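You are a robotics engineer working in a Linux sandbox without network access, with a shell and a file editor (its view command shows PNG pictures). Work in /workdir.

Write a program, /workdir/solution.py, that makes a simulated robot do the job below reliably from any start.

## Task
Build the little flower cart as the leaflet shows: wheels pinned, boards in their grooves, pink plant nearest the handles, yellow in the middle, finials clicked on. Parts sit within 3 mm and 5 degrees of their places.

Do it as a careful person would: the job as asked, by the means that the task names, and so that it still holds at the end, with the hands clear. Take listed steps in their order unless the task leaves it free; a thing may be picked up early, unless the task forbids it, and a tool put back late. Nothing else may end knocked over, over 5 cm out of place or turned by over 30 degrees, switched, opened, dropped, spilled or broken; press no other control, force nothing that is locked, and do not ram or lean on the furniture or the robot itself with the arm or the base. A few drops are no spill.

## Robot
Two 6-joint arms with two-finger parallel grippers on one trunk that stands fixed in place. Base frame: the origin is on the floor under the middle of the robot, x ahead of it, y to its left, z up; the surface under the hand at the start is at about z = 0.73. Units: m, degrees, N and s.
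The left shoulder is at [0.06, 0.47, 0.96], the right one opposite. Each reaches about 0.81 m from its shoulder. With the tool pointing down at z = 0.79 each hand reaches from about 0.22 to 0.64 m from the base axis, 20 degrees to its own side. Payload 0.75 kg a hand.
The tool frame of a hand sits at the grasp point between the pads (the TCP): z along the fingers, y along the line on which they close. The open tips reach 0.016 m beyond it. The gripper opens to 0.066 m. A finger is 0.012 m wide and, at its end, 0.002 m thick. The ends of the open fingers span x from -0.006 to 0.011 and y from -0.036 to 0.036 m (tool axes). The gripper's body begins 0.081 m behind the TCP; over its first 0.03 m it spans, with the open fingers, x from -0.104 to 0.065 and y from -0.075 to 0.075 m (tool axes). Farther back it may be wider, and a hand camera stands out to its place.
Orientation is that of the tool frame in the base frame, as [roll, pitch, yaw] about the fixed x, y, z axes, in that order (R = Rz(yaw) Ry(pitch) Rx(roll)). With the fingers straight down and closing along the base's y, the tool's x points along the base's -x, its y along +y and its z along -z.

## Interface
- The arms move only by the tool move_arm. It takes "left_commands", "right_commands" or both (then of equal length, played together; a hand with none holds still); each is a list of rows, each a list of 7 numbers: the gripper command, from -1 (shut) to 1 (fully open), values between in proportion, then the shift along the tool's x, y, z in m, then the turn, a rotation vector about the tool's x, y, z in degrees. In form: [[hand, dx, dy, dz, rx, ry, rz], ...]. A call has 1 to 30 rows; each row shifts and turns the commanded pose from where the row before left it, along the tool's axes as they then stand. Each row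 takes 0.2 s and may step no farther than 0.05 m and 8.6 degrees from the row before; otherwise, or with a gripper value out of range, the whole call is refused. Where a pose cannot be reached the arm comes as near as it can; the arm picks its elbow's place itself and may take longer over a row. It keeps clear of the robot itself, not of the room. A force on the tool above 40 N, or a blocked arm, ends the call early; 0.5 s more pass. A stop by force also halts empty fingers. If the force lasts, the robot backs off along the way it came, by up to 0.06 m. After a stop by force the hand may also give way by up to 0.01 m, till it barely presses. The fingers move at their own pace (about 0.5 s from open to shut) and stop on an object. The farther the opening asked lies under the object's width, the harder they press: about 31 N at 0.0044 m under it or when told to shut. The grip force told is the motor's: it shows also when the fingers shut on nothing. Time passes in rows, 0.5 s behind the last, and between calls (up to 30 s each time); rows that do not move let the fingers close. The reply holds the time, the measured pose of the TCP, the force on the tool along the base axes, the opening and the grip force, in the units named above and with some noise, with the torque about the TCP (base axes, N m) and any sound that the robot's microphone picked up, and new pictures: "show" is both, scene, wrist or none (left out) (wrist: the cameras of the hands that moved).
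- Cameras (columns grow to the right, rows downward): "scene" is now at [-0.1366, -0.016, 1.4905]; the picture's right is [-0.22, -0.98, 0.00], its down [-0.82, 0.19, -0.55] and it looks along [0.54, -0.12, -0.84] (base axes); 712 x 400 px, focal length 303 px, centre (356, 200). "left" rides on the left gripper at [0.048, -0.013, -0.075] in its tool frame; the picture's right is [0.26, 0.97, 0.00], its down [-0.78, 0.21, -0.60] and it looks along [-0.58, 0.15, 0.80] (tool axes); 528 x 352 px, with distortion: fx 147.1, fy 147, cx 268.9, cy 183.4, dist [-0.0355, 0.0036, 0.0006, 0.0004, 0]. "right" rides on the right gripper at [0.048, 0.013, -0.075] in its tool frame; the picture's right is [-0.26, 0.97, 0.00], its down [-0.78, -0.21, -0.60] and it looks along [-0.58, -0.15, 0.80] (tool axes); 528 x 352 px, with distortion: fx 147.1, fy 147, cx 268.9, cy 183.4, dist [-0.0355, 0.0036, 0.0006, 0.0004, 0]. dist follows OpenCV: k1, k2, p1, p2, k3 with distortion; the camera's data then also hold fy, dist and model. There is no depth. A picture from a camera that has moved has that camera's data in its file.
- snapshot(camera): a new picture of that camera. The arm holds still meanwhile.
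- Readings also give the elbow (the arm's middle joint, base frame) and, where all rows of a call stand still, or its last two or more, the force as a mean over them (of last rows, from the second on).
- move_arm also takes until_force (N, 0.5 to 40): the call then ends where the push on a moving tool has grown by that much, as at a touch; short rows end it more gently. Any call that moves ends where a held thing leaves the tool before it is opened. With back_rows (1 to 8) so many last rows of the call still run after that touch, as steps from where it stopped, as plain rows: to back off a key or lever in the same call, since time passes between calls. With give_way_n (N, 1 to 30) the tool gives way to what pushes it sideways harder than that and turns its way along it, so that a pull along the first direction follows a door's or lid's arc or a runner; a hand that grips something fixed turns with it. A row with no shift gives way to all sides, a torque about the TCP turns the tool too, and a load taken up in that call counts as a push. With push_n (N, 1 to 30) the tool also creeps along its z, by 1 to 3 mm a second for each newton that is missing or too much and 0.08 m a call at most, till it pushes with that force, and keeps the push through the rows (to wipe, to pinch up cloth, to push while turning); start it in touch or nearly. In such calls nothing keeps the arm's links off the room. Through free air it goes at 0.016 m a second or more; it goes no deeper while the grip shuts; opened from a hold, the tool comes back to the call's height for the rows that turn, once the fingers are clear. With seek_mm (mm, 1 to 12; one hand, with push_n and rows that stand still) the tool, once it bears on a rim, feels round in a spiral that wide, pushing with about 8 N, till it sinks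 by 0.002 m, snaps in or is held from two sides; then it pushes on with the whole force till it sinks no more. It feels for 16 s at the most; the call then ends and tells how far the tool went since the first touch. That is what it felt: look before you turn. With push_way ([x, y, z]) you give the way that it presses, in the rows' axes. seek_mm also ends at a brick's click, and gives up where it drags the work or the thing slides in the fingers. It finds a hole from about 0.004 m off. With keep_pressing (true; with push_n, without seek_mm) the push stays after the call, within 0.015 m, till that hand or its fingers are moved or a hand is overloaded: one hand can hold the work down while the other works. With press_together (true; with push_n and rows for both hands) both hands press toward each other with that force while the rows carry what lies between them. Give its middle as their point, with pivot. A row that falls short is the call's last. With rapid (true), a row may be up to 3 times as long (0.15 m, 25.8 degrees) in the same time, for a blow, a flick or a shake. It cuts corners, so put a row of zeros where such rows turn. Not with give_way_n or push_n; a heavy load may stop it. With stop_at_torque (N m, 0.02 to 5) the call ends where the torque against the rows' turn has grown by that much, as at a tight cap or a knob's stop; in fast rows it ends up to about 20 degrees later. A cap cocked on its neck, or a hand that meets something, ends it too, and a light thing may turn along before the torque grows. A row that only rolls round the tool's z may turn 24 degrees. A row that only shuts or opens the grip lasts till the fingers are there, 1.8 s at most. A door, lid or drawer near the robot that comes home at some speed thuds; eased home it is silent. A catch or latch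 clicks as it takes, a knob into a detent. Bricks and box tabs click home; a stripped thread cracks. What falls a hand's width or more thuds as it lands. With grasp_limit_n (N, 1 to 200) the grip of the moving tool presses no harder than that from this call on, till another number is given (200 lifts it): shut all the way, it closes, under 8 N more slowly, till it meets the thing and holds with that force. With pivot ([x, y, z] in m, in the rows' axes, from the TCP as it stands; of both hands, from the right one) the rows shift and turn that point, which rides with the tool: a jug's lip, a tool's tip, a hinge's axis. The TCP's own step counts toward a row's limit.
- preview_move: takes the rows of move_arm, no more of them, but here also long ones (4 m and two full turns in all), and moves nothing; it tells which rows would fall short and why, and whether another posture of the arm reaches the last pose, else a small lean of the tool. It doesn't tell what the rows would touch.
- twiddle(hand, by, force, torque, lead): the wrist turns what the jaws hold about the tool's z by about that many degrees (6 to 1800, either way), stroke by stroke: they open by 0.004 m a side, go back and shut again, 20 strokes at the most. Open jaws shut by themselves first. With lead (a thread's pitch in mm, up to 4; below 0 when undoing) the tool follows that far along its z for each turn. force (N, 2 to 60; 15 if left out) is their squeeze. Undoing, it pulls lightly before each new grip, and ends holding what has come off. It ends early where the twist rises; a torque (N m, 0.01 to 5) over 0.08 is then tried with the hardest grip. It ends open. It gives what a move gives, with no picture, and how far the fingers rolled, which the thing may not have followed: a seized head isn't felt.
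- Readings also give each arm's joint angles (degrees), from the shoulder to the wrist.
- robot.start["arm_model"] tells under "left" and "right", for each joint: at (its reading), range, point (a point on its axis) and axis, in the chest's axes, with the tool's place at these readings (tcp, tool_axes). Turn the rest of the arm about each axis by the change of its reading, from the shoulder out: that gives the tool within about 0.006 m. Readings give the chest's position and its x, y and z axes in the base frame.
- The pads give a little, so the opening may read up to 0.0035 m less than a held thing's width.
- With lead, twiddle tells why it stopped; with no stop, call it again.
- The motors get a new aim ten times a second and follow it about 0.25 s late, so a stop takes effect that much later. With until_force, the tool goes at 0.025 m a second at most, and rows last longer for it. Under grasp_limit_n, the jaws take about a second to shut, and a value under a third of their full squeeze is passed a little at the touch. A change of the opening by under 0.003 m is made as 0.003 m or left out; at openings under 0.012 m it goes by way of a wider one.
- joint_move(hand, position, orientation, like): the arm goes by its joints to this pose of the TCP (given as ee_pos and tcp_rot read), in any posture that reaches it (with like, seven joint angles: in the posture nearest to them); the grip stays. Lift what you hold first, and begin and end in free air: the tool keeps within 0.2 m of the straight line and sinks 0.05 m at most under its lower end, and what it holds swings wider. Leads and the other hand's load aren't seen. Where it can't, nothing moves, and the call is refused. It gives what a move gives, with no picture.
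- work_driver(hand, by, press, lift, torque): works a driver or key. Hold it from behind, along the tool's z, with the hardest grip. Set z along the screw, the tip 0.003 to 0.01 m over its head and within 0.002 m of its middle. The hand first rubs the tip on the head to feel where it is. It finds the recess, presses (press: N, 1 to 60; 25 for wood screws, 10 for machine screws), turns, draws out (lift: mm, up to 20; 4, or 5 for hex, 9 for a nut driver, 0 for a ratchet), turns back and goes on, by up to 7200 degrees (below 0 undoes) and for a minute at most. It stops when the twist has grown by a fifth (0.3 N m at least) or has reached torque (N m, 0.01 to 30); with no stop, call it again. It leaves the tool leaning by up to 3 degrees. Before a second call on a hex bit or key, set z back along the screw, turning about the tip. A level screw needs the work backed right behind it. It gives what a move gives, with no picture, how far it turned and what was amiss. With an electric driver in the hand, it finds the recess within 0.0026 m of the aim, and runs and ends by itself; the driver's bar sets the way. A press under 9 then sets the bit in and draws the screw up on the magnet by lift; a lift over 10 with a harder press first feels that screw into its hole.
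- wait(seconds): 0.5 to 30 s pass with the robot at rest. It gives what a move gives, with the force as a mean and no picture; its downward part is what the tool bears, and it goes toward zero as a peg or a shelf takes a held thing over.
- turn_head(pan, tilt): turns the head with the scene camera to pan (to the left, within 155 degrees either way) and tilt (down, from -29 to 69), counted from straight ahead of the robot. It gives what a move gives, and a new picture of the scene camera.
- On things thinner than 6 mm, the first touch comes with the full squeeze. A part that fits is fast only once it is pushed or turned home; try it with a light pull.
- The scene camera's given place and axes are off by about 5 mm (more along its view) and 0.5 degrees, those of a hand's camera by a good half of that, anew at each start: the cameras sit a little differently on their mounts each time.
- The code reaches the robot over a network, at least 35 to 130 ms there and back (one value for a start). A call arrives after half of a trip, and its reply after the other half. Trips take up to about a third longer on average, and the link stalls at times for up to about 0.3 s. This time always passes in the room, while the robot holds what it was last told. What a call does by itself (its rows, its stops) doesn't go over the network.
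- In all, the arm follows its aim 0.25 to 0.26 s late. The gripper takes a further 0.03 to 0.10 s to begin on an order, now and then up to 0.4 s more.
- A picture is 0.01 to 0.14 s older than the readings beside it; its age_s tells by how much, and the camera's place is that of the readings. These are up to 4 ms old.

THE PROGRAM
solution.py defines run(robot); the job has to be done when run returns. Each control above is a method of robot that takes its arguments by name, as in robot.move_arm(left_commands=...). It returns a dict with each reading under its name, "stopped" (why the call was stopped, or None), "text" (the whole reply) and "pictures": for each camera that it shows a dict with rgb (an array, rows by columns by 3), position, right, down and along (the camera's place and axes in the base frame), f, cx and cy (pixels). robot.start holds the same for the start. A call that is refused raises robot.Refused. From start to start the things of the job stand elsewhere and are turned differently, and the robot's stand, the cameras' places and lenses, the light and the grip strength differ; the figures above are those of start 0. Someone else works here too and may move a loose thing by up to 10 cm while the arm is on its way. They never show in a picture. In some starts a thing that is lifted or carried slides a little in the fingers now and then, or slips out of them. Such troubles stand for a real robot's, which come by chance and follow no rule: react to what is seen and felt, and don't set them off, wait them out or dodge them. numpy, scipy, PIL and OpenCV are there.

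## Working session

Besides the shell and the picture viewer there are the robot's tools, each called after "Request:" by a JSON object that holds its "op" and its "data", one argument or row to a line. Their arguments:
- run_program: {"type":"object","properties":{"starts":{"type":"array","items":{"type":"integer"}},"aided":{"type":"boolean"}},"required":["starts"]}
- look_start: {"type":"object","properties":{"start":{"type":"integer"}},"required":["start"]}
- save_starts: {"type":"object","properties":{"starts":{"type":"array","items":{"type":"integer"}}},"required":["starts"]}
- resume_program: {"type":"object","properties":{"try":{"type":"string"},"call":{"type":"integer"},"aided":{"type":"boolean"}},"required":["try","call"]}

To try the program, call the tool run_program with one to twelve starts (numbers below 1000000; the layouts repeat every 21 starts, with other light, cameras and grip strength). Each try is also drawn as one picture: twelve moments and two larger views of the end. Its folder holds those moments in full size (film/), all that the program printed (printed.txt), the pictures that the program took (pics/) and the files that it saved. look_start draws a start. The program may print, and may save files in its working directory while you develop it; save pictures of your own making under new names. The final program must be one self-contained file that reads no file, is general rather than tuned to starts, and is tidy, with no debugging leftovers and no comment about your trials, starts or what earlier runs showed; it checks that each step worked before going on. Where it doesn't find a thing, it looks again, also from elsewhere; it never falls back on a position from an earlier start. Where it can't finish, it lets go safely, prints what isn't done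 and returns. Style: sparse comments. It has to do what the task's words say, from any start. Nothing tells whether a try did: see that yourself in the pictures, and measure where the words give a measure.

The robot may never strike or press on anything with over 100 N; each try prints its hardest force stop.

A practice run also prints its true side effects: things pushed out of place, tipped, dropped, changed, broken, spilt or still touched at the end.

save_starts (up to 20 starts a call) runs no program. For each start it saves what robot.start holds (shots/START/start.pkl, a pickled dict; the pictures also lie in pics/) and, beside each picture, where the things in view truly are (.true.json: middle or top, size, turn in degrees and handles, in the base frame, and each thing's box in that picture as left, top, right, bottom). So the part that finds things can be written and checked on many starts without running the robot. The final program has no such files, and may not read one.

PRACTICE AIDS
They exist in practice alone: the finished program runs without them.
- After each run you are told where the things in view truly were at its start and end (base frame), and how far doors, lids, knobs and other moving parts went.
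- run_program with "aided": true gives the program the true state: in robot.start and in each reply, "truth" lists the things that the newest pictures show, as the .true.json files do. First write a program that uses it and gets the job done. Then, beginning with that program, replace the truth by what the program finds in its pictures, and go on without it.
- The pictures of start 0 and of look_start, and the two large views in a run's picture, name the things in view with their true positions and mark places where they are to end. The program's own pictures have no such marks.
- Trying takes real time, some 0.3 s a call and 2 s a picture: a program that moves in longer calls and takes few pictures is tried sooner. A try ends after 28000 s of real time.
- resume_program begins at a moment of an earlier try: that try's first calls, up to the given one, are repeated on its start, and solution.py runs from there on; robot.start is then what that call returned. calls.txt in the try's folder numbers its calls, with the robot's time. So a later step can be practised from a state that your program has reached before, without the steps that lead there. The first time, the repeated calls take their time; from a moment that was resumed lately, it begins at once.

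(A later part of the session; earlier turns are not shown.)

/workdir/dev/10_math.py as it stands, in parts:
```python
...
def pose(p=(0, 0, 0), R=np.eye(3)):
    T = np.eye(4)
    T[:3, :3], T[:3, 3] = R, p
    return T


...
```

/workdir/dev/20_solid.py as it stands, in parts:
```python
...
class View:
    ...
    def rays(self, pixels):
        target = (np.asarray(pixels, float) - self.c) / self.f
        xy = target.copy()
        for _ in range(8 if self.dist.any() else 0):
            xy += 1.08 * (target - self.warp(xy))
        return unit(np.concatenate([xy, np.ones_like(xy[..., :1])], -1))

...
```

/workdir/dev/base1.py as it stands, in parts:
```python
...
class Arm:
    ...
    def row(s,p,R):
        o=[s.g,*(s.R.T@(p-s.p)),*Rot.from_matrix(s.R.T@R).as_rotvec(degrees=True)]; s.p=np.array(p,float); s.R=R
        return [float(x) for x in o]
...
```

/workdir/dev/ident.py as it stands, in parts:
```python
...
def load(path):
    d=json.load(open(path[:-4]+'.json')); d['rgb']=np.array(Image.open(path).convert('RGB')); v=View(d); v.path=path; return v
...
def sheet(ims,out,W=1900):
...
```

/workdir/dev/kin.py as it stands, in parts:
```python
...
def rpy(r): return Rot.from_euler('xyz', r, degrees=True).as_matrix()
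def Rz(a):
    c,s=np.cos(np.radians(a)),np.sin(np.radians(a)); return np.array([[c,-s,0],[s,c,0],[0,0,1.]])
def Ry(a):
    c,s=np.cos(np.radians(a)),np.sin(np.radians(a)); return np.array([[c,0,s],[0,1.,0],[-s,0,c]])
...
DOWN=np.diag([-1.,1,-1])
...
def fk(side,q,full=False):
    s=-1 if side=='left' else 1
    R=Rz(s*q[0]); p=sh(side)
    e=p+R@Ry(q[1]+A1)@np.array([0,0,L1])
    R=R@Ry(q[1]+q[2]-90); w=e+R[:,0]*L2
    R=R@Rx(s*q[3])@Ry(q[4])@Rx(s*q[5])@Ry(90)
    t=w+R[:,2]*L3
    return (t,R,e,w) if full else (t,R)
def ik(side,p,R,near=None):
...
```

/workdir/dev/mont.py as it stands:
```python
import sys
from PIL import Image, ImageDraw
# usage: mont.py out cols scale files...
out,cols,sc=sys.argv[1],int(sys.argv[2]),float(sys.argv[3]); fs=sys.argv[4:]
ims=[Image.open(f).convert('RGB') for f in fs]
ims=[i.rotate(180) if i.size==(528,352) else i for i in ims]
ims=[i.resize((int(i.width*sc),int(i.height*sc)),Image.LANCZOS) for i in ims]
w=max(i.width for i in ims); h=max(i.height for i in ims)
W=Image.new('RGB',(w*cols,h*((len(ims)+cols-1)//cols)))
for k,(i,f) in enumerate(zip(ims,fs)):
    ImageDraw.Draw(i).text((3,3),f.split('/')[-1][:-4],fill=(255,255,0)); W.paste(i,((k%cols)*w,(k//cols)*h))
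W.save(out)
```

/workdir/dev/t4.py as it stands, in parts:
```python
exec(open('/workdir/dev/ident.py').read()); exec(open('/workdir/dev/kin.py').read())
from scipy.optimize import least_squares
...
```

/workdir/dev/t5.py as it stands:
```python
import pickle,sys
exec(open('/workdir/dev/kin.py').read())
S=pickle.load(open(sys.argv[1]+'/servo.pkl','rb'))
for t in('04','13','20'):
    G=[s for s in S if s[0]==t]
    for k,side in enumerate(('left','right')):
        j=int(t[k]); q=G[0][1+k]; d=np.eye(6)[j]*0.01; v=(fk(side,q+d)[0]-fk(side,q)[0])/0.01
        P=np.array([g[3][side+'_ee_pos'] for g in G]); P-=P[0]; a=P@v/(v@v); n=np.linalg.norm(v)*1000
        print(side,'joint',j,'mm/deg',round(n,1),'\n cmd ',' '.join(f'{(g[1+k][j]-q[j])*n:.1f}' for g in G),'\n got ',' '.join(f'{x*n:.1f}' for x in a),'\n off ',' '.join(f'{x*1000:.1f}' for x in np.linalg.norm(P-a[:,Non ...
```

```bash
cd /workdir; python dev/t5.py runs/008_start2
```

```text
left joint 0 mm/deg 8.7 
 cmd  0.0 0.2 0.4 0.7 0.9 1.1 1.3 1.5 1.7 2.0 2.2 2.4 2.6 2.8 3.1 3.3 3.5 3.7 3.9 4.1 4.4 4.6 4.8 5.0 5.2 5.5 5.7 5.9 6.1 6.3 6.5 6.8 7.0 7.2 6.8 6.3 5.9 5.5 5.0 4.6 4.1 3.7 3.3 2.8 2.4 2.0 1.5 1.1 0.7 0.2 
 got  0.0 0.0 0.0 0.1 0.1 0.1 0.7 0.9 1.0 1.0 1.0 1.1 1.1 1.2 1.2 1.4 2.0 2.4 2.6 2.6 2.7 2.7 2.7 2.9 3.0 3.8 4.6 4.6 4.6 4.7 4.7 4.7 5.8 5.8 5.8 5.9 5.9 5.9 5.8 5.8 5.8 5.8 5.7 5.1 3.8 3.8 3.7 2.9 2.8 1.7 
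 off  0.0 0.2 0.3 0.6 0.7 0.8 1.0 1.1 1.2 1.1 1.0 1.1 1.1 1.3 1.3 1.3 1.3 1.4 1.4 1.4 1.5 1.5 1.4 1.4 1.7
right joint 4 mm/deg 3.5 
 cmd  0.0 0.2 0.3 0.5 0.7 0.9 1.0 1.2 1.4 1.6 1.7 1.9 2.1 2.3 2.4 2.6 2.8 3.0 3.1 3.3 3.5 3.7 3.8 4.0 4.2 4.4 4.5 4.7 4.9 5.1 5.2 5.4 5.6 5.8 5.4 5.1 4.7 4.4 4.0 3.7 3.3 3.0 2.6 2.3 1.9 1.6 1.2 0.9 0.5 0.2 
 got  0.0 0.0 0.0 0.0 0.1 0.1 2.0 2.1 2.1 2.1 2.1 2.2 2.1 2.1 2.1 2.2 2.3 2.5 2.6 2.8 4.2 4.4 4.4 4.4 4.5 6.6 6.0 5.9 5.9 5.7 5.9 5.9 6.5 6.6 6.6 6.6 7.0 6.7 6.6 6.6 6.3 5.9 5.6 4.4 3.5 3.5 3.5 2.1 2.3 2.3 
 off  0.0 0.0 0.2 0.3 0.3 0.4 1.1 1.2 1.3 1.3 2.3 2.1 2.1 1.0 1.2 1.3 2.0 2.0 1.7 1.7 1.6 1.6 1.7 1.7 1.9
left joint 1 mm/deg 8.7 
 cmd  0.0 0.4 0.9 1.3 1.7 2.2 2.6 3.1 3.5 3.9 4.4 4.8 5.2 5.7 6.1 6.5 7.0 7.4 7.9 8.3 8.7 9.2 9.6 10.0 10.5 10.9 11.3 11.8 12.2 12.7 13.1 13.5 14.0 14.4 13.5 12.7 11.8 10.9 10.0 9.2 8.3 7.4 6.5 5.7 4.8 3.9 3.1 2.2 1.3 0.4 
 got  0.0 0.0 -0.0 -0.0 0.1 0.2 0.4 0.5 1.7 1.8 2.9 3.4 3.7 3.7 3.9 3.9 4.8 4.8 4.8 4.8 4.9 5.0 5.0 7.2 7.3 7.3 7.7 7.4 7.6 8.2 8.7 8.8 10.3 10.7 10.7 10.8 10.6 10.6 10.7 10.7 10.6 10.0 9.9 9.8 9.6 9.4 9.2 8.5 8.2 7.8 
 off  0.0 0.1 0.1 0.6 0.1 1.9 1.6 1.5 1.4 0.6 0.4 0.7 1.0 1.0 0.9 0.4 0.9 1.0 1.3 1.2 1.8 0.9 1.2 0.7 1.1
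right joint 3 mm/deg 3.2 
 cmd  0.0 0.2 0.3 0.5 0.6 0.8 1.0 1.1 1.3 1.4 1.6 1.8 1.9 2.1 2.3 2.4 2.6 2.7 2.9 3.1 3.2 3.4 3.5 3.7 3.9 4.0 4.2 4.3 4.5 4.7 4.8 5.0 5.1 5.3 5.0 4.7 4.3 4.0 3.7 3.4 3.1 2.7 2.4 2.1 1.8 1.4 1.1 0.8 0.5 0.2 
 got  0.0 0.0 0.0 0.0 0.0 1.1 1.1 1.1 1.1 1.1 1.1 1.1 1.1 1.9 1.9 2.0 2.0 2.0 2.0 2.0 3.0 3.0 3.0 3.1 3.1 4.2 4.3 4.3 4.4 4.4 4.4 5.3 5.4 5.4 5.4 5.4 5.4 5.4 5.1 5.1 5.1 3.8 3.8 3.8 3.8 3.8 3.5 3.4 3.3 1.8 
 off  0.0 0.1 0.1 0.7 0.9 0.9 0.9 0.9 0.9 0.9 0.7 0.7 0.8 0.7 0.8 0.8 0.9 0.8 0.8 1.0 0.9 0.7 0.4 0.8 0.7
left joint 2 mm/deg 7.3 
 cmd  0.0 0.4 0.7 1.1 1.5 1.8 2.2 2.6 2.9 3.3 3.7 4.0 4.4 4.8 5.1 5.5 5.9 6.2 6.6 7.0 7.3 7.7 8.1 8.4 8.8 9.2 9.5 9.9 10.3 10.6 11.0 11.4 11.7 12.1 11.4 10.6 9.9 9.2 8.4 7.7 7.0 6.2 5.5 4.8 4.0 3.3 2.6 1.8 1.1 0.4 
 got  0.0 0.1 1.2 1.5 1.6 1.6 2.6 2.5 2.5 3.9 4.0 4.1 4.1 4.1 4.0 4.8 5.7 6.4 6.6 6.7 6.7 6.7 8.1 8.2 8.2 8.3 8.2 8.5 10.0 10.0 10.9 11.1 11.0 11.1 11.2 11.4 11.2 8.5 8.3 7.6 7.3 7.1 4.8 3.4 2.6 2.6 1.7 0.8 0.7 -0.8 
 off  0.0 0.2 0.2 0.2 0.3 0.3 0.6 0.7 0.6 0.7 0.9 1.2 1.3 1.4 1.3 1.6 1.9 2.1 2.4 3.3 3.0 3.3 2.6 3.2 3.5
right joint 0 mm/deg 8.7 
 cmd  0.0 0.9 1.7 2.6 3.5 4.4 5.2 6.1 7.0 7.8 8.7 9.6 10.5 11.3 12.2 13.1 14.0 14.8 15.7 16.6 17.4 18.3 19.2 20.1 20.9 21.8 22.7 23.5 24.4 25.3 26.2 27.0 27.9 28.8 27.0 25.3 23.5 21.8 20.1 18.3 16.6 14.8 13.1 11.3 9.6 7.8 6.1 4.4 2.6 0.9 
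 got  0.0 0.2 1.4 2.7 2.9 4.6 5.1 6.0 7.3 7.8 8.7 9.6 9.7 11.3 11.5 13.0 14.1 15.5 16.9 16.9 18.4 18.5 19.9 20.0 21.4 22.9 23.9 23.9 25.2 26.5 27.5 27.5 29.2 30.1 30.3 29.8 27.6 26.0 24.5 23.4 22.0 19.1 16.3 15.6 14.4 12.0 10.3 8.3 7.1 5.7 
 off  0.0 0.1 0.6 0.5 0.2 1.0 1.0 0.4 0.3 0.9 1.0 0.6 0.6 0.7 0.5 0.8 0.9 1.2 1.2 1.0 0.8 0.9 0.8 0.4 0.8
```

```bash
cd /workdir; cat dev/kin.py dev/base1.py > solution.py; cat >> solution.py <<'E'
def run(robot):
    L=Arm(robot,'left'); R=Arm(robot,'right'); S=[]
    M=np.diag([1.,-1,1])
    pl,Rl=np.array((0.56,0.47,0.95)),Ry(-10)@DOWN
    Q=[ik('left',pl,Rl),ik('right',M@pl,Rl)]
    def jm(side,q):
        p,Rm=fk(side,q)
        return robot.joint_move(hand=side,position=[float(x) for x in p],orientation=[float(x) for x in Rot.from_matrix(Rm).as_euler('xyz',degrees=True)],like=[float(x) for x in np.insert(q,2,0)])
    def both(tag,dl,dr):
        for k,(A,d) in enumerate(((L,dl),(R,dr))):
            Q[k]=Q[k]+d; r=jm(A.side,Q[k])
        S.append((tag,Q[0],Q[1],{k:v for k,v in r.items() if k not in('pictures','truth')})); return r
    I=np.eye(6); r=both('x',I[0]*0,I[0]*0); print(r['text'][:700]); print(Q)
    robot.wait(seconds=30)
    for a,b,st in((0,4,(0.025,0.05)),(1,3,(0.1,0.05)),(2,0,(0.05,0.05))):
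        for i in range(20): both(f'{a}{b}',I[a]*st[0],I[b]*st[1])
        for i in range(12): r=both(f'{a}{b}',-I[a]*st[0]*2,-I[b]*st[1]*2)
        print(r['time'])
    pickle.dump(S,open('servo.pkl','wb'))
E
```

```text
(no output)
```

Request:
{"op": "run_program", "data": {
  "starts": [2],
  "aided": true
}}

```text
start 2: the program ran to its end; ended at 193 s after 195 calls; force stops 0; side effects: none; picture: runs/009_start2/film.png
truly, at the start (base frame, m): cart chassis middle [0.48, 0.059, 0.777], turned -83.0 degrees; side board middle [0.376, 0.36, 0.755], turned -99.0 degrees; side board middle [0.425, 0.353, 0.755], turned -99.0 degrees; tail board middle [0.475, 0.346, 0.755], turned -99.0 degrees; cart wheel middle [0.564, -0.249, 0.782], turned -86.0 degrees; canopy pole middle [0.572, -0.358, 0.813], turned -86.0 degrees; cart wheel middle [0.624, -0.245, 0.782], turned -86.0 degrees; canopy pole middle [0.631, -0.354, 0.813], turned -86.0 degrees; striped canopy middle [0.67, 0.185, 0.754], turned -90.0 degrees; pink potted plant middle [0.411, -0.171, 0.766], turned 176.0 degrees; yellow potted plant middle [0.44, -0.373, 0.766], turned 97.0 degrees; purple potted plant middle [0.228, -0.233, 0.766], turned -97.0 degrees; wheel rack middle [0.597, -0.292, 0.743], turned -86.0 degrees; board rack middle [0.425, 0.353, 0.739], turned -99.0 degrees
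truly, at the end (base frame, m): cart chassis middle [0.48, 0.059, 0.777], turned -83.0 degrees; side board middle [0.376, 0.36, 0.755], turned -99.0 degrees; side board middle [0.425, 0.353, 0.755], turned -99.0 degrees; tail board middle [0.475, 0.346, 0.755], turned -99.0 degrees; cart wheel middle [0.564, -0.249, 0.782], turned -86.0 degrees; linch pin middle [0.568, -0.309, 0.756], turned -86.0 degrees; canopy pole middle [0.572, -0.358, 0.813], turned -86.0 degrees; cart wheel middle [0.624, -0.245, 0.782], turned -86.0 degrees; linch pin middle [0.628, -0.305, 0.756], turned -86.0 degrees; canopy pole middle [0.631, -0.354, 0.813], turned -86.0 degrees; striped canopy middle [0.67, 0.185, 0.754], turned -90.0 degrees; pink potted plant middle [0.411, -0.171, 0.766], turned 176.0 degrees; yellow potted plant middle [0.44, -0.373, 0.766], turned 97.0 degrees; purple potted plant middle [0.228, -0.233, 0.766], turned -97.0 degrees; column sleeve middle [0.545, -0.435, 0.757], turned -90.0 degrees; rosebud ring middle [0.615, -0.55, 0.742], turned -90.0 degrees
time: 3.8
left_ee_pos: [0.5589, 0.4704, 0.945]
left_tcp_rot: [-179.9, 9.1, 179.9]
left_ft_force: [2.4, -0.3, 3.1]
left_wrist_torque: [0.04, 0.15, 0.0]
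left_finger_gap: 0.0659
left_finger_force: 0.1
left_joint angles: [-0.1, 23.7, 0.0, 79.5, 0.1, 67.8, -0.2]
left_elbow: [0.235, 0.4702, 1.2111]
right_ee_pos: [0.5586, -0.4714, 0.9473]
right_tcp_rot: [-179.9, 9.5, 179.8]
right_ft_force: [1.3, 0.1, 3.0]
right_wrist_torque: [-0.05, 0.18, 0.01]
right_finger_gap: 0.0659
right_finger_force: 0.1
right_joint angles: [-0.1, 23.3, 0.0, 79.7, -0.2, 67.5, 0.1]
right_elbow: [0.2331, -0.4701, 1.212]
chest position: [-0.0, 0.0, 0.9597]
chest axes: [[1.0, -0.0001, 0.0], [0.0001, 1.0, 0.0], [0.0, 0.0, 1.0]]
hea
[array([ 0.        , 23.04563937, 79.64460582,  0.        , 67.30975481,
        0.        ]), array([ 0.        , 23.04563937, 79.64460582,  0.        , 67.30975481,
        0.        ])]
87.1
140.2
193.0
```

```bash
cd /workdir; python dev/t5.py runs/009_start2
```

```text
left joint 0 mm/deg 8.7 
 cmd  0.0 0.2 0.4 0.7 0.9 1.1 1.3 1.5 1.7 2.0 2.2 2.4 2.6 2.8 3.1 3.3 3.5 3.7 3.9 4.1 3.7 3.3 2.8 2.4 2.0 1.5 1.1 0.7 0.2 -0.2 -0.7 -1.1 
 got  0.0 0.0 0.1 0.1 0.2 0.2 0.4 0.4 0.5 0.6 0.6 1.1 1.2 1.3 2.0 2.1 2.5 2.4 2.4 2.9 3.0 3.0 3.0 3.0 3.0 3.0 2.9 2.1 2.0 1.8 1.8 1.2 
 off  0.0 0.1 0.3 0.5 0.6 0.6 0.6 0.7 0.8 0.9 0.8 0.8 0.7 0.7 0.9 0.9
right joint 4 mm/deg 3.5 
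 cmd  0.0 0.2 0.3 0.5 0.7 0.9 1.0 1.2 1.4 1.6 1.7 1.9 2.1 2.3 2.4 2.6 2.8 3.0 3.1 3.3 3.0 2.6 2.3 1.9 1.6 1.2 0.9 0.5 0.2 -0.2 -0.5 -0.9 
 got  0.0 0.0 0.0 0.2 0.3 0.5 0.6 0.8 0.7 2.5 2.4 2.4 2.3 2.3 2.3 2.4 2.6 2.7 2.8 2.9 3.1 3.2 3.2 3.1 3.4 2.5 2.4 1.3 1.3 1.2 0.3 0.2 
 off  0.0 0.2 0.6 0.8 1.0 1.0 1.0 1.1 1.4 1.6 1.8 2.0 1.8 1.8 1.8 1.8
left joint 1 mm/deg 8.7 
 cmd  0.0 0.9 1.7 2.6 3.5 4.4 5.2 6.1 7.0 7.9 8.7 9.6 10.5 11.3 12.2 13.1 14.0 14.8 15.7 16.6 14.8 13.1 11.3 9.6 7.9 6.1 4.4 2.6 0.9 -0.9 -2.6 -4.4 
 got  0.0 0.1 1.1 1.4 1.6 1.8 3.0 3.1 4.7 4.9 5.5 5.8 6.5 8.3 8.6 8.7 11.3 11.5 11.8 13.3 13.8 12.7 12.7 12.6 12.6 12.4 12.1 12.0 10.1 9.7 6.9 6.3 
 off  0.0 0.4 1.2 0.3 1.0 1.2 0.8 1.1 1.4 1.5 1.2 0.7 0.8 0.9 1.5 1.4
right joint 3 mm/deg 3.2 
 cmd  0.0 0.2 0.3 0.5 0.6 0.8 1.0 1.1 1.3 1.4 1.6 1.8 1.9 2.1 2.2 2.4 2.6 2.7 2.9 3.1 2.7 2.4 2.1 1.8 1.4 1.1 0.8 0.5 0.2 -0.2 -0.5 -0.8 
 got  0.0 0.0 -0.0 -0.0 -0.0 1.5 1.5 1.5 1.5 1.6 1.6 1.6 1.7 1.7 2.7 2.8 2.8 2.8 2.8 2.9 2.9 2.9 3.0 2.9 2.9 2.8 2.7 0.4 0.4 0.5 0.5 0.4 
 off  0.0 0.1 0.3 0.2 0.4 0.4 0.4 0.4 0.5 0.5 0.5 0.5 0.6 0.3 0.1 0.2
left joint 2 mm/deg 7.3 
 cmd  0.0 0.4 0.7 1.1 1.5 1.8 2.2 2.6 2.9 3.3 3.7 4.0 4.4 4.8 5.1 5.5 5.9 6.2 6.6 7.0 6.2 5.5 4.8 4.0 3.3 2.6 1.8 1.1 0.4 -0.4 -1.1 -1.8 
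 got  0.0 -0.2 -0.6 -0.6 -0.5 -0.6 -0.4 -0.4 -0.1 -0.1 -0.3 -0.2 -0.3 1.5 1.5 1.6 1.5 1.4 1.4 1.4 1.5 1.5 1.7 1.5 0.9 0.7 -1.5 -1.7 -2.3 -3.6 -4.4 -4.7 
 off  0.0 0.5 0.7 0.7 1.7 2.0 2.2 2.2 2.5 3.0 3.2 3.8 4.1 4.2 4.2 4.5
right joint 0 mm/deg 8.7 
 cmd  0.0 0.4 0.9 1.3 1.7 2.2 2.6 3.1 3.5 3.9 4.4 4.8 5.2 5.7 6.1 6.6 7.0 7.4 7.9 8.3 7.4 6.6 5.7 4.8 3.9 3.1 2.2 1.3 0.4 -0.4 -1.3 -2.2 
 got  0.0 0.0 0.0 -0.1 -0.2 -0.1 1.3 1.4 1.4 2.6 2.6 2.8 2.8 4.4 4.5 4.7 5.2 5.8 5.9 6.0 6.2 6.3 6.3 6.3 5.6 4.4 3.4 2.3 2.2 1.8 0.2 -0.8 
 off  0.0 0.1 1.1 0.6 0.5 0.4 0.4 0.2 0.9 0.7 0.8 0.9 1.3 1.1 0.5 0.4
```

```bash
cd /workdir; cat dev/kin.py dev/base1.py > solution.py; cat >> solution.py <<'E'
def run(robot):
    L=Arm(robot,'left'); R=Arm(robot,'right'); S=[]
    M=np.diag([1.,-1,1])
    pl,Rl=np.array((0.56,0.47,0.95)),Ry(-10)@DOWN
    Q=[ik('left',pl,Rl),ik('right',M@pl,Rl)]
    def jm(side,q):
        p,Rm=fk(side,q)
        return robot.joint_move(hand=side,position=[float(x) for x in p],orientation=[float(x) for x in Rot.from_matrix(Rm).as_euler('xyz',degrees=True)],like=[float(x) for x in np.insert(q,2,0)])
    for k,A in enumerate((L,R)): jm(A.side,Q[k]); A.p,A.R=fk(A.side,Q[k])
    def both(tag,dl,dr,n=1,**kw):
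        rows={}
        for k,(A,d) in enumerate(((L,dl),(R,dr))):
            Q[k]=Q[k]+d; p,Rm=fk(A.side,Q[k])
            rows[A.side+'_commands']=[A.row(p,Rm@Rz(3)) if k==0 else A.row(p+[0,0,0.003],Rm),A.row(p,Rm)]
        r=robot.move_arm(**rows,**kw); S.append((tag,Q[0],Q[1],{k:v for k,v in r.items() if k not in('pictures','truth')})); return r
    I=np.eye(6)
    robot.wait(seconds=20)
    for a,b,st in((3,3,(0.05,0.05)),(0,0,(0.025,0.025)),(4,4,(0.05,0.05))):
        for i in range(22): both(f'{a}{b}',I[a]*st[0],I[b]*st[1])
        for i in range(14): both(f'{a}{b}',-I[a]*st[0]*2,-I[b]*st[1]*2)
    pickle.dump(S,open('servo.pkl','wb'))
E
sed -i "s/for t in('04','13','20')/for t in dict.fromkeys(s[0] for s in S)/" dev/t5.py
```

```text
(no output)
```

Request:
{"op": "run_program", "data": {
  "starts": [2],
  "aided": true
}}

```text
start 2: the program ran to its end; ended at 138 s after 111 calls; force stops 0; side effects: none; picture: runs/010_start2/film.png
truly, at the start (base frame, m): cart chassis middle [0.48, 0.059, 0.777], turned -83.0 degrees; side board middle [0.376, 0.36, 0.755], turned -99.0 degrees; side board middle [0.425, 0.353, 0.755], turned -99.0 degrees; tail board middle [0.475, 0.346, 0.755], turned -99.0 degrees; cart wheel middle [0.564, -0.249, 0.782], turned -86.0 degrees; canopy pole middle [0.572, -0.358, 0.813], turned -86.0 degrees; cart wheel middle [0.624, -0.245, 0.782], turned -86.0 degrees; canopy pole middle [0.631, -0.354, 0.813], turned -86.0 degrees; striped canopy middle [0.67, 0.185, 0.754], turned -90.0 degrees; pink potted plant middle [0.411, -0.171, 0.766], turned 176.0 degrees; yellow potted plant middle [0.44, -0.373, 0.766], turned 97.0 degrees; purple potted plant middle [0.228, -0.233, 0.766],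 turned -97.0 degrees; wheel rack middle [0.597, -0.292, 0.743], turned -86.0 degrees; board rack middle [0.425, 0.353, 0.739], turned -99.0 degrees
truly, at the end (base frame, m): cart chassis middle [0.48, 0.059, 0.777], turned -83.0 degrees; side board middle [0.376, 0.36, 0.755], turned -99.0 degrees; side board middle [0.425, 0.353, 0.755], turned -99.0 degrees; tail board middle [0.475, 0.346, 0.755], turned -99.0 degrees; cart wheel middle [0.564, -0.249, 0.782], turned -86.0 degrees; linch pin middle [0.568, -0.309, 0.756], turned -86.0 degrees; canopy pole middle [0.572, -0.358, 0.813], turned -86.0 degrees; cart wheel middle [0.624, -0.245, 0.782], turned -86.0 degrees; linch pin middle [0.628, -0.305, 0.756], turned -86.0 degrees; canopy pole middle [0.631, -0.354, 0.813], turned -86.0 degrees; striped canopy middle [0.67, 0.185, 0.754], turned -90.0 degrees; pink potted plant middle [0.411, -0.171, 0.766], turned 176.0 degrees; yellow potted plant middle [0.44, -0.373, 0.766], turned 97.0 degrees; purple potted plant middle [0.228, -0.233, 0.766], turned -97.0 degrees; column sleeve middle [0.545, -0.435, 0.757], turned -90.0 degrees; rosebud ring middle [0.615, -0.55, 0.742], turned -90.0 degrees
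```

```bash
cd /workdir; python dev/t5.py runs/010_start2
```

```text
left joint 3 mm/deg 3.2 
 cmd  0.0 0.2 0.3 0.5 0.6 0.8 1.0 1.1 1.3 1.4 1.6 1.8 1.9 2.1 2.3 2.4 2.6 2.7 2.9 3.1 3.2 3.4 3.1 2.7 2.4 2.1 1.8 1.4 1.1 0.8 0.5 0.2 -0.2 -0.5 -0.8 -1.1 
 got  0.0 0.3 0.1 1.2 0.9 1.1 1.2 1.3 1.3 1.7 2.0 2.3 2.2 2.8 2.4 3.1 3.6 3.6 4.2 4.8 4.4 5.2 4.8 4.1 3.6 3.5 3.2 3.0 2.2 2.1 2.0 1.4 1.3 0.8 0.5 0.9 
 off  0.0 0.1 0.3 0.4 1.2 0.8 1.2 1.8 1.1 1.4 0.8 1.1 1.1 1.1 1.1 1.6 1.8 2.3
right joint 3 mm/deg 3.2 
 cmd  0.0 0.2 0.3 0.5 0.6 0.8 1.0 1.1 1.3 1.4 1.6 1.8 1.9 2.1 2.3 2.4 2.6 2.7 2.9 3.1 3.2 3.4 3.1 2.7 2.4 2.1 1.8 1.4 1.1 0.8 0.5 0.2 -0.2 -0.5 -0.8 -1.1 
 got  0.0 -0.0 0.5 0.5 0.5 0.5 0.5 0.5 0.5 1.0 1.0 1.7 2.2 2.1 2.1 2.3 3.4 3.4 3.4 3.4 4.0 4.0 4.1 4.1 4.1 3.9 3.8 3.8 3.7 1.9 1.9 1.9 1.9 1.8 -0.0 -0.0 
 off  0.0 1.0 0.8 0.6 0.6 0.4 0.1 0.2 1.3 0.9 1.3 1.3 1.1 1.1 1.2 1.3 1.3 1.1
left joint 0 mm/deg 8.7 
 cmd  0.0 0.2 0.4 0.7 0.9 1.1 1.3 1.5 1.7 2.0 2.2 2.4 2.6 2.8 3.1 3.3 3.5 3.7 3.9 4.1 4.4 4.6 4.1 3.7 3.3 2.8 2.4 2.0 1.5 1.1 0.7 0.2 -0.2 -0.7 -1.1 -1.5 
 got  0.0 -0.2 0.8 0.4 0.0 0.2 0.2 1.0 1.0 1.2 0.9 1.9 2.9 2.7 2.4 2.4 2.7 2.7 3.2 3.3 2.9 3.3 3.1 3.3 3.0 3.1 3.0 2.7 3.0 2.6 2.5 2.6 1.7 0.7 0.8 0.3 
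 off  0.0 1.2 1.4 1.3 0.7 1.3 1.4 1.7 0.8 1.0 0.4 0.4 0.1 0.7 1.8 1.4 1.6 2.2
right joint 0 mm/deg 8.7 
 cmd  0.0 0.2 0.4 0.7 0.9 1.1 1.3 1.5 1.7 2.0 2.2 2.4 2.6 2.8 3.1 3.3 3.5 3.7 3.9 4.1 4.4 4.6 4.1 3.7 3.3 2.8 2.4 2.0 1.5 1.1 0.7 0.2 -0.2 -0.7 -1.1 -1.5 
 got  0.0 0.0 -0.0 0.0 0.0 0.1 0.2 0.3 0.5 0.7 0.9 1.0 1.2 2.2 2.3 2.3 2.3 2.4 2.4 2.5 2.6 2.6 2.7 2.7 2.7 2.7 2.7 2.7 1.4 1.4 1.3 1.2 0.3 0.3 0.2 -0.8 
 off  0.0 0.2 0.2 0.3 0.4 0.4 1.3 1.6 1.7 1.8 1.9 2.0 2.0 2.0 1.8 1.8 2.1 2.0
left joint 4 mm/deg 3.5 
 cmd  0.0 0.2 0.3 0.5 0.7 0.9 1.0 1.2 1.4 1.6 1.7 1.9 2.1 2.3 2.4 2.6 2.8 3.0 3.1 3.3 3.5 3.7 3.3 3.0 2.6 2.3 1.9 1.6 1.2 0.9 0.5 0.2 -0.2 -0.5 -0.9 -1.2 
 got  0.0 0.4 0.4 0.2 -0.3 0.3 0.5 0.8 1.1 1.4 1.9 1.8 2.1 2.9 2.8 2.1 3.2 2.8 3.0 3.6 4.7 3.8 3.8 4.4 4.0 3.9 3.8 2.0 1.6 1.9 1.3 1.2 1.2 0.2 0.1 -0.0 
 off  0.0 0.2 0.4 0.8 0.7 1.0 1.2 1.6 1.2 1.4 1.5 2.1 2.1 1.6 1.5 2.0 2.1 2.0
right joint 4 mm/deg 3.5 
 cmd  0.0 0.2 0.3 0.5 0.7 0.9 1.0 1.2 1.4 1.6 1.7 1.9 2.1 2.3 2.4 2.6 2.8 3.0 3.1 3.3 3.5 3.7 3.3 3.0 2.6 2.3 1.9 1.6 1.2 0.9 0.5 0.2 -0.2 -0.5 -0.9 -1.2 
 got  0.0 -0.3 -0.2 -0.2 0.1 0.3 1.8 1.9 1.8 1.8 1.6 1.5 1.4 1.6 2.1 3.4 3.5 2.9 3.1 3.1 5.2 5.2 4.1 4.0 2.6 1.4 1.6 1.6 -0.1 0.0 0.0 -0.2 0.0 0.0 0.4 0.4 
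 off  0.0 0.1 0.8 0.7 0.9 1.0 1.0 1.4 1.8 1.9 1.3 1.0 1.6 1.6 1.6 1.4 1.4 1.5
```

```bash
cd /workdir; D=runs/006_start0/pics; ls $D | grep png | tr '\n' ' '; L=($(ls $D/*_left.png)); R=($(ls $D/*_right.png)); python dev/mont.py pics/a.png 3 1.2 ${L[1]} ${L[3]} ${L[6]} ${R[7]} ${R[8]} ${R[9]} ${R[10]} ${R[11]} ${R[13]}
```

```text
000_left.png 000_right.png 000_scene.png 107_left.png 110_right.png 112_left.png 114_right.png 116_left.png 118_right.png 121_left.png 123_right.png 125_left.png 127_right.png 129_left.png 131_right.png 138_left.png 139_right.png 141_left.png 142_right.png 144_left.png 145_right.png 147_left.png 148_right.png 150_left.png 151_right.png 154_left.png 155_right.png 157_left.png 158_right.png 
```

View /workdir/pics/a.png

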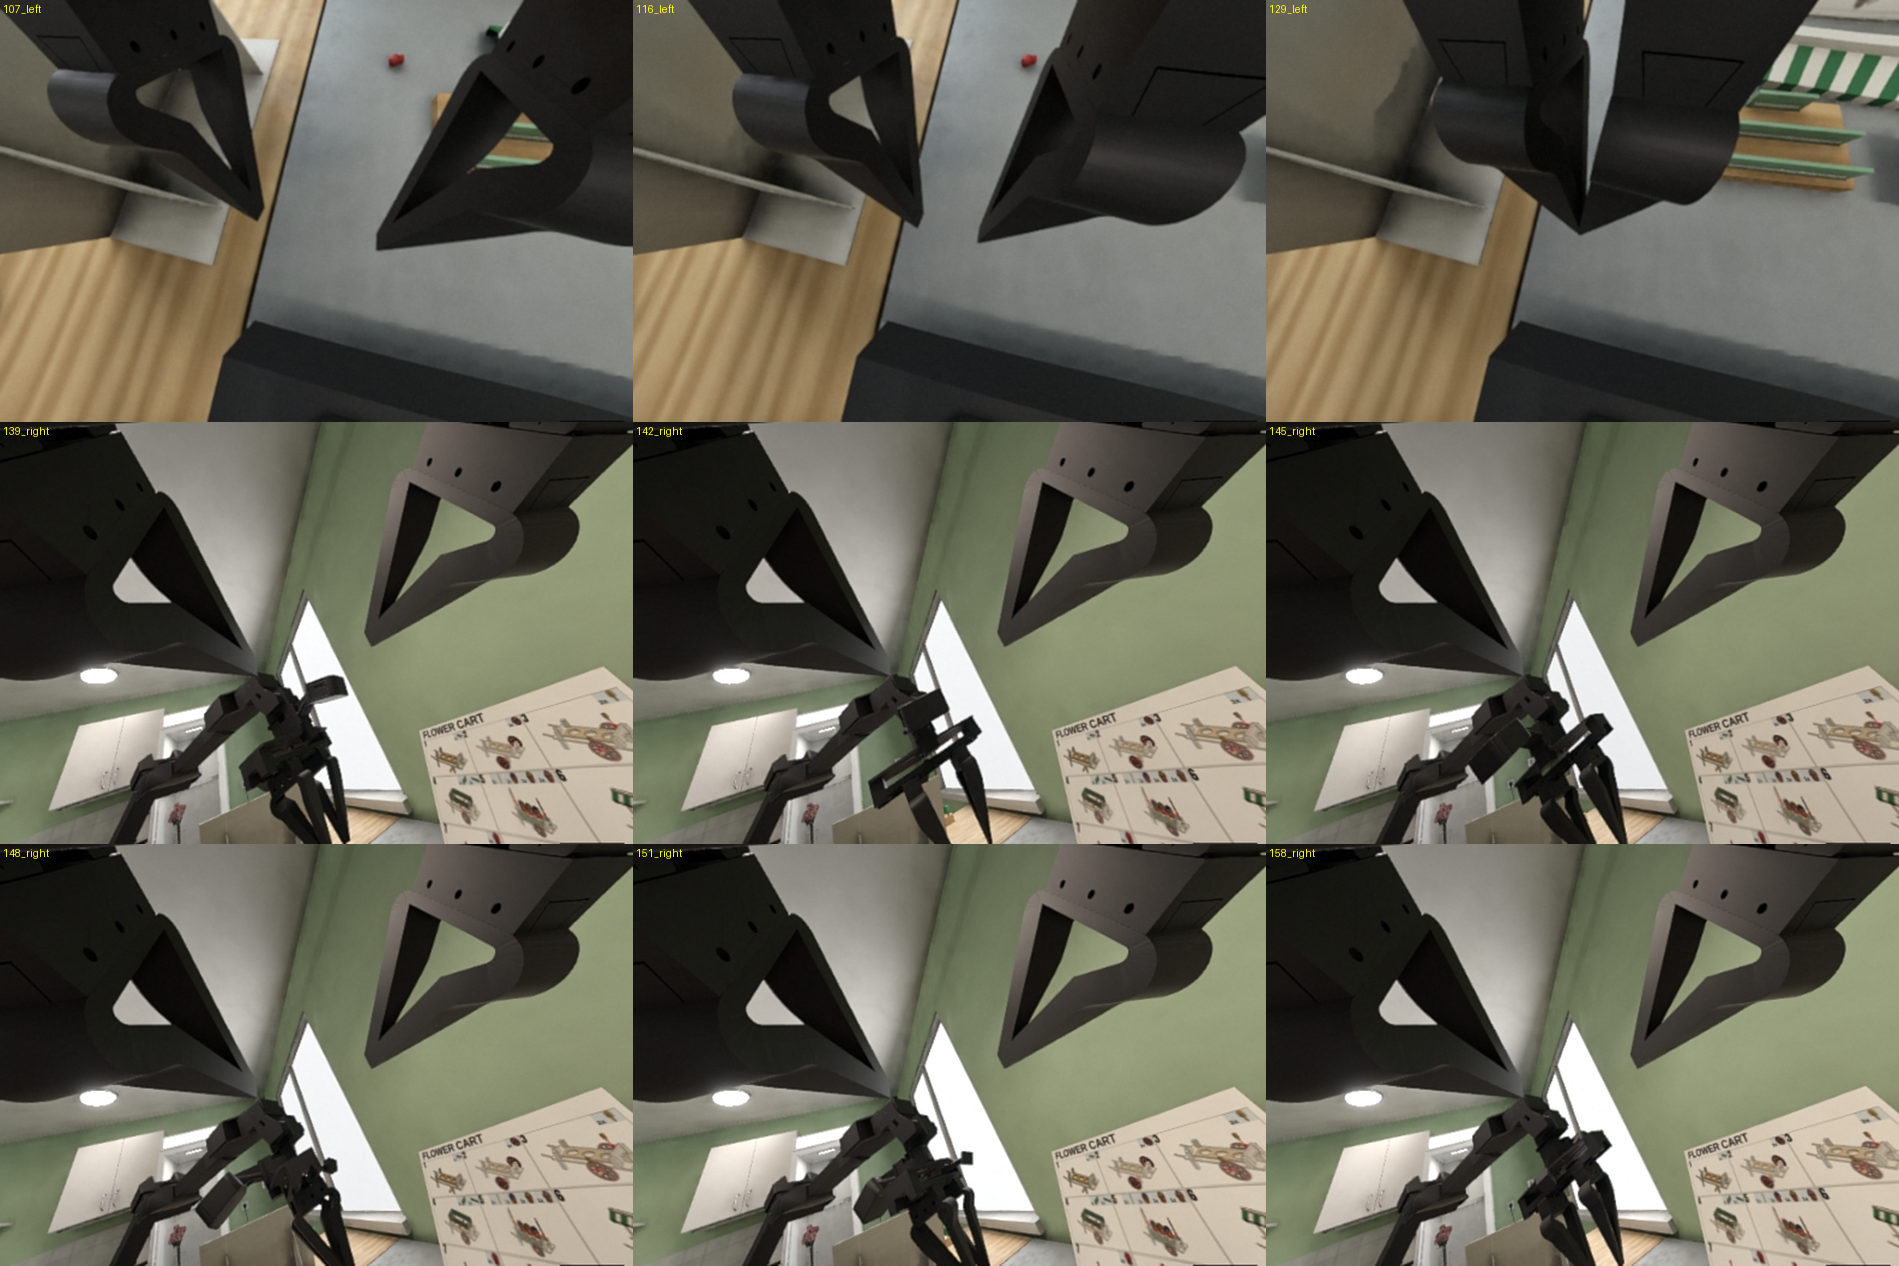

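```bash
cd /workdir; cat > dev/t6.py <<'E'
exec(open('/workdir/dev/ident.py').read())
D='/workdir/runs/006_start0/pics/'
def z(n,x0,y0,x1,y1,sc):
    im=np.array(Image.open(D+n+'.png').convert('RGB')).astype(float); im=(255*(im/160).clip(0,1)**0.6).astype(np.uint8)
    im=cv2.resize(im[y0:y1,x0:x1],None,fx=sc,fy=sc,interpolation=cv2.INTER_CUBIC)
    for x in range(x0+(-x0)%20,x1,20): cv2.line(im,((x-x0)*sc,0),((x-x0)*sc,8),(255,0,0)); cv2.putText(im,str(x),((x-x0)*sc,20),0,0.4,(255,0,0))
    for y in range(y0+(-y0)%20,y1,20): cv2.line(im,(0,(y-y0)*sc),(8,(y-y0)*sc),(255,0,0)); cv2.putText(im,str(y),(10,(y-y0)*sc+4),0,0.4,(255,0,0))
    return im
sheet([z('107_left',110,125,420,335,3),z('121_left',110,125,420,335,3),z('129_left',200,140,330,260,5),z('142_right',220,0,370,150,4),z('148_right',220,0,370,150,4)],'/workdir/pics/a.png',1900)
E
python dev/t6.py
```

```text
(no output)
```

View /workdir/pics/a.png

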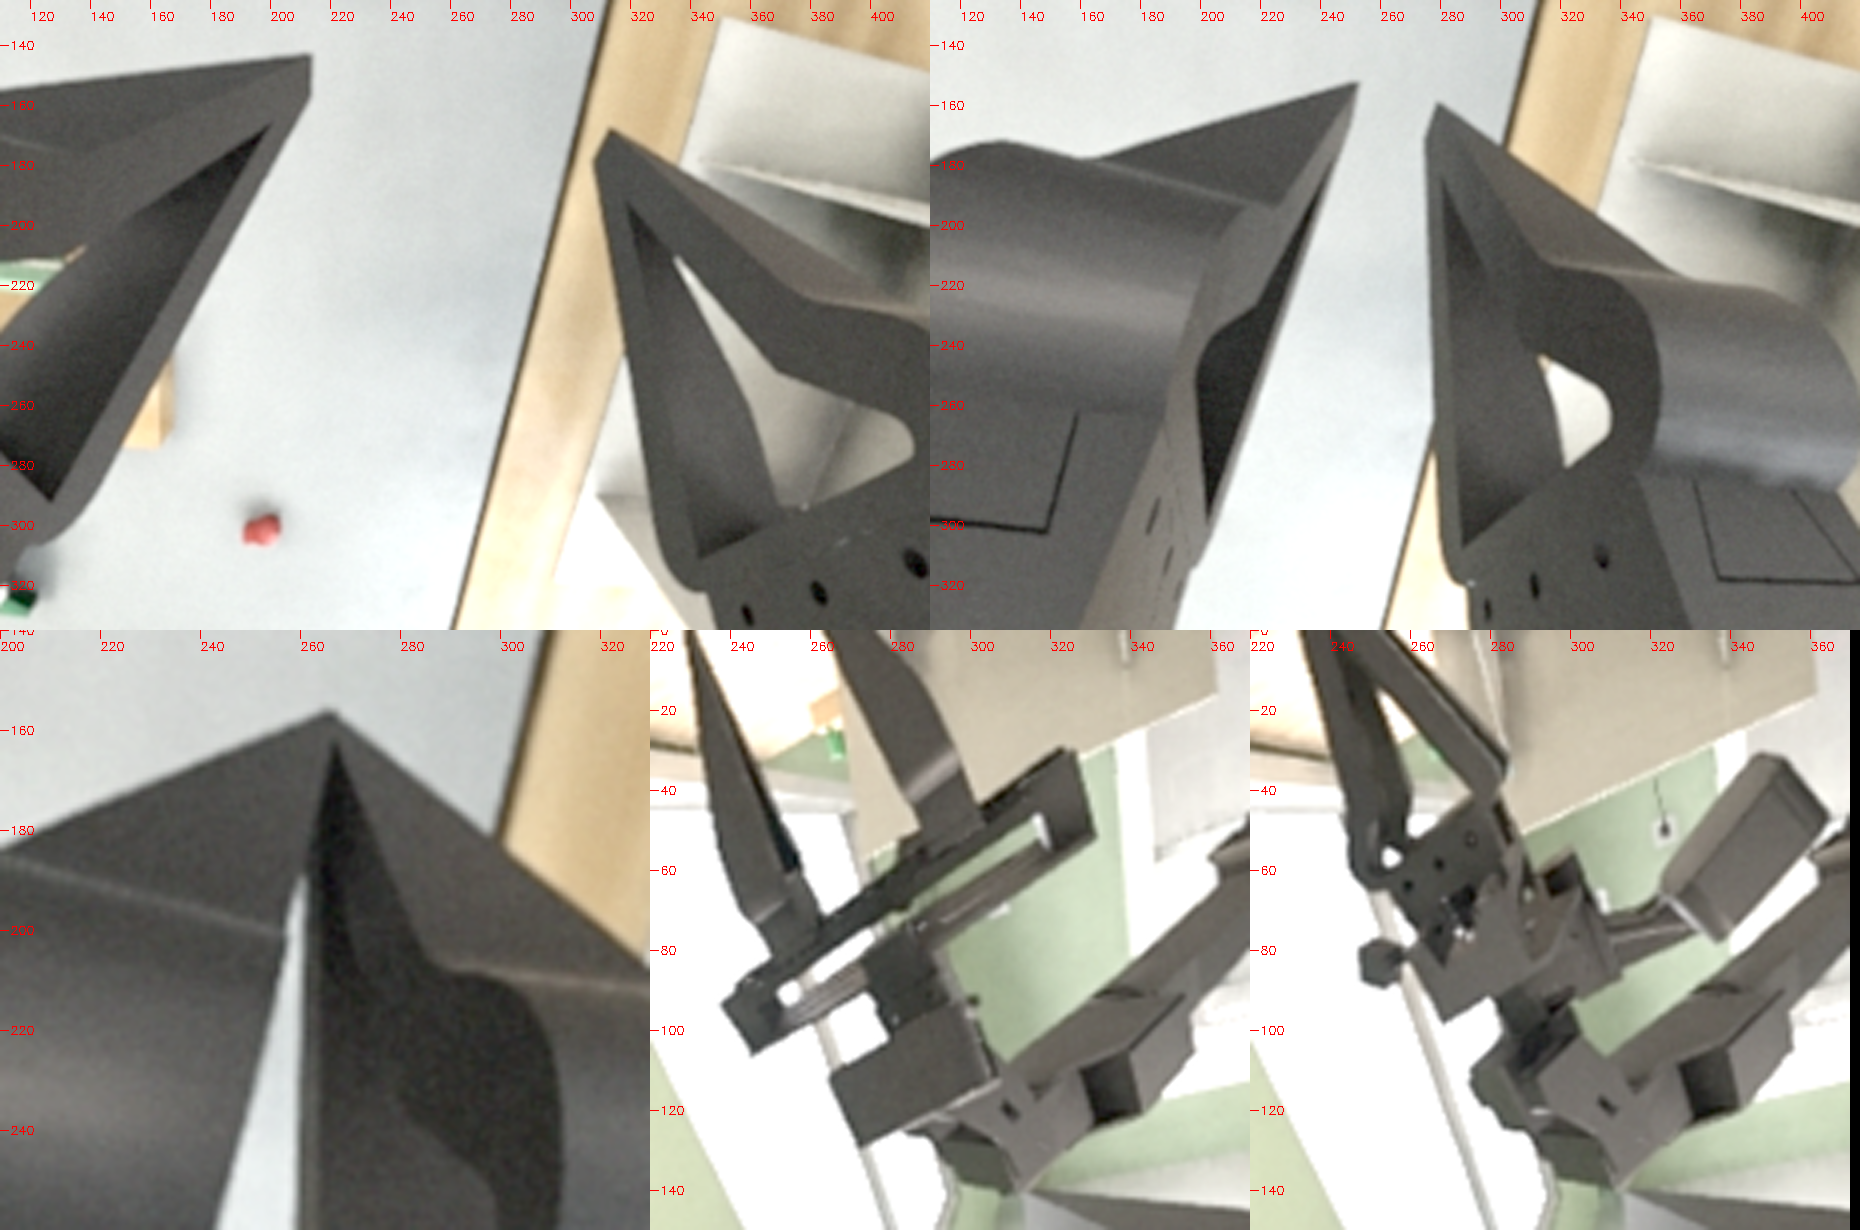

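```bash
cd /workdir; cat > dev/t6.py <<'E'
exec(open('/workdir/dev/ident.py').read()); exec(open('/workdir/dev/kin.py').read())
np.set_printoptions(precision=1,suppress=True,linewidth=200)
D='/workdir/runs/006_start0/pics/'
LOG=pickle.load(open(D+'../log.pkl','rb')); snaps=[l for l in LOG if l[0]=='snap']
v=load(D+'107_left.png'); last=snaps[0][2]; T=pose(last['left_ee_pos'],rpy(last['left_tcp_rot'])); M=inv(T)@v.told; print(M*1000)
def tri(obs):
    A=np.zeros((3,3)); b=np.zeros(3); L=[]
    for (u,w),s,gap in obs:
        d=M[:3,:3]@v.rays(np.array([u-.5,w-.5])); o=M[:3,3]*1000-[0,s*gap/2,0]
        if s<0: d=d*[1,-1,1]; o=o*[1,-1,1]
        Pm=np.eye(3)-np.outer(d,d); A+=Pm; b+=Pm@o; L.append((Pm,o))
    p=np.linalg.solve(A,b); return p,np.array([np.linalg.norm(Pm@(p-o)) for Pm,o in L])
print('tip+x',tri([((313.5,168),1,66.1),((279,159),1,17.1)]),tri([((213.5,143.5),-1,66.1),((252.5,152),-1,17.1)]))
print('tip-x',tri([((308,179),1,66.1),((274.5,171),1,17.1)]),tri([((213.5,157),-1,66.1),((249.5,165),-1,17.1)]))
print('knee',tri([((380,224),1,66.1),((316,212),1,17.1)]),tri([((138,178),-1,66.1),((224,194),-1,17.1)]))
print('root-x',tri([((345,322),1,66.1),((287,319),1,17.1)]),tri([((118,307),-1,66.1),((196,315),-1,17.1)]))
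print('window',tri([((343,310),1,66.1),((287,307),1,17.1)]),tri([((127,292),-1,66.1),((202,300),-1,17.1)]))
print('outer knee',tri([((361,216),1,17.1),((340,213),1,0)]))
E
python dev/t6.py
```

```text
[[ 256.6 -775.5 -576.9   47.4]
 [ 966.5  204.9  154.4  -13.5]
 [  -1.5 -597.2  802.1  -74.2]
 [   0.     0.     0.  1000. ]]
tip+x (array([ 6.3, -4.2, 11.4]), array([0.2, 0.2])) (array([ 6. ,  4.7, 13. ]), array([0.2, 0.2]))
tip-x (array([-2.3, -4.8, 10.1]), array([0.1, 0.1])) (array([-4.8,  4.8, 14.9]), array([0., 0.]))
knee (array([ 17.6,   1.3, -42.7]), array([0., 0.])) (array([ 15.6,  10.6, -40.4]), array([0.1, 0.1]))
root-x (array([-20.3,   2.9, -61.9]), array([0.1, 0.1])) (array([-21.5,  12.3, -62.1]), array([0.1, 0.1]))
window (array([-19.2,   2.9, -58.4]), array([0., 0.])) (array([-19.6,  11.5, -58.3]), array([0., 0.]))
outer knee (array([ 16.8,  20.2, -39.8]), array([0.2, 0.2]))
```

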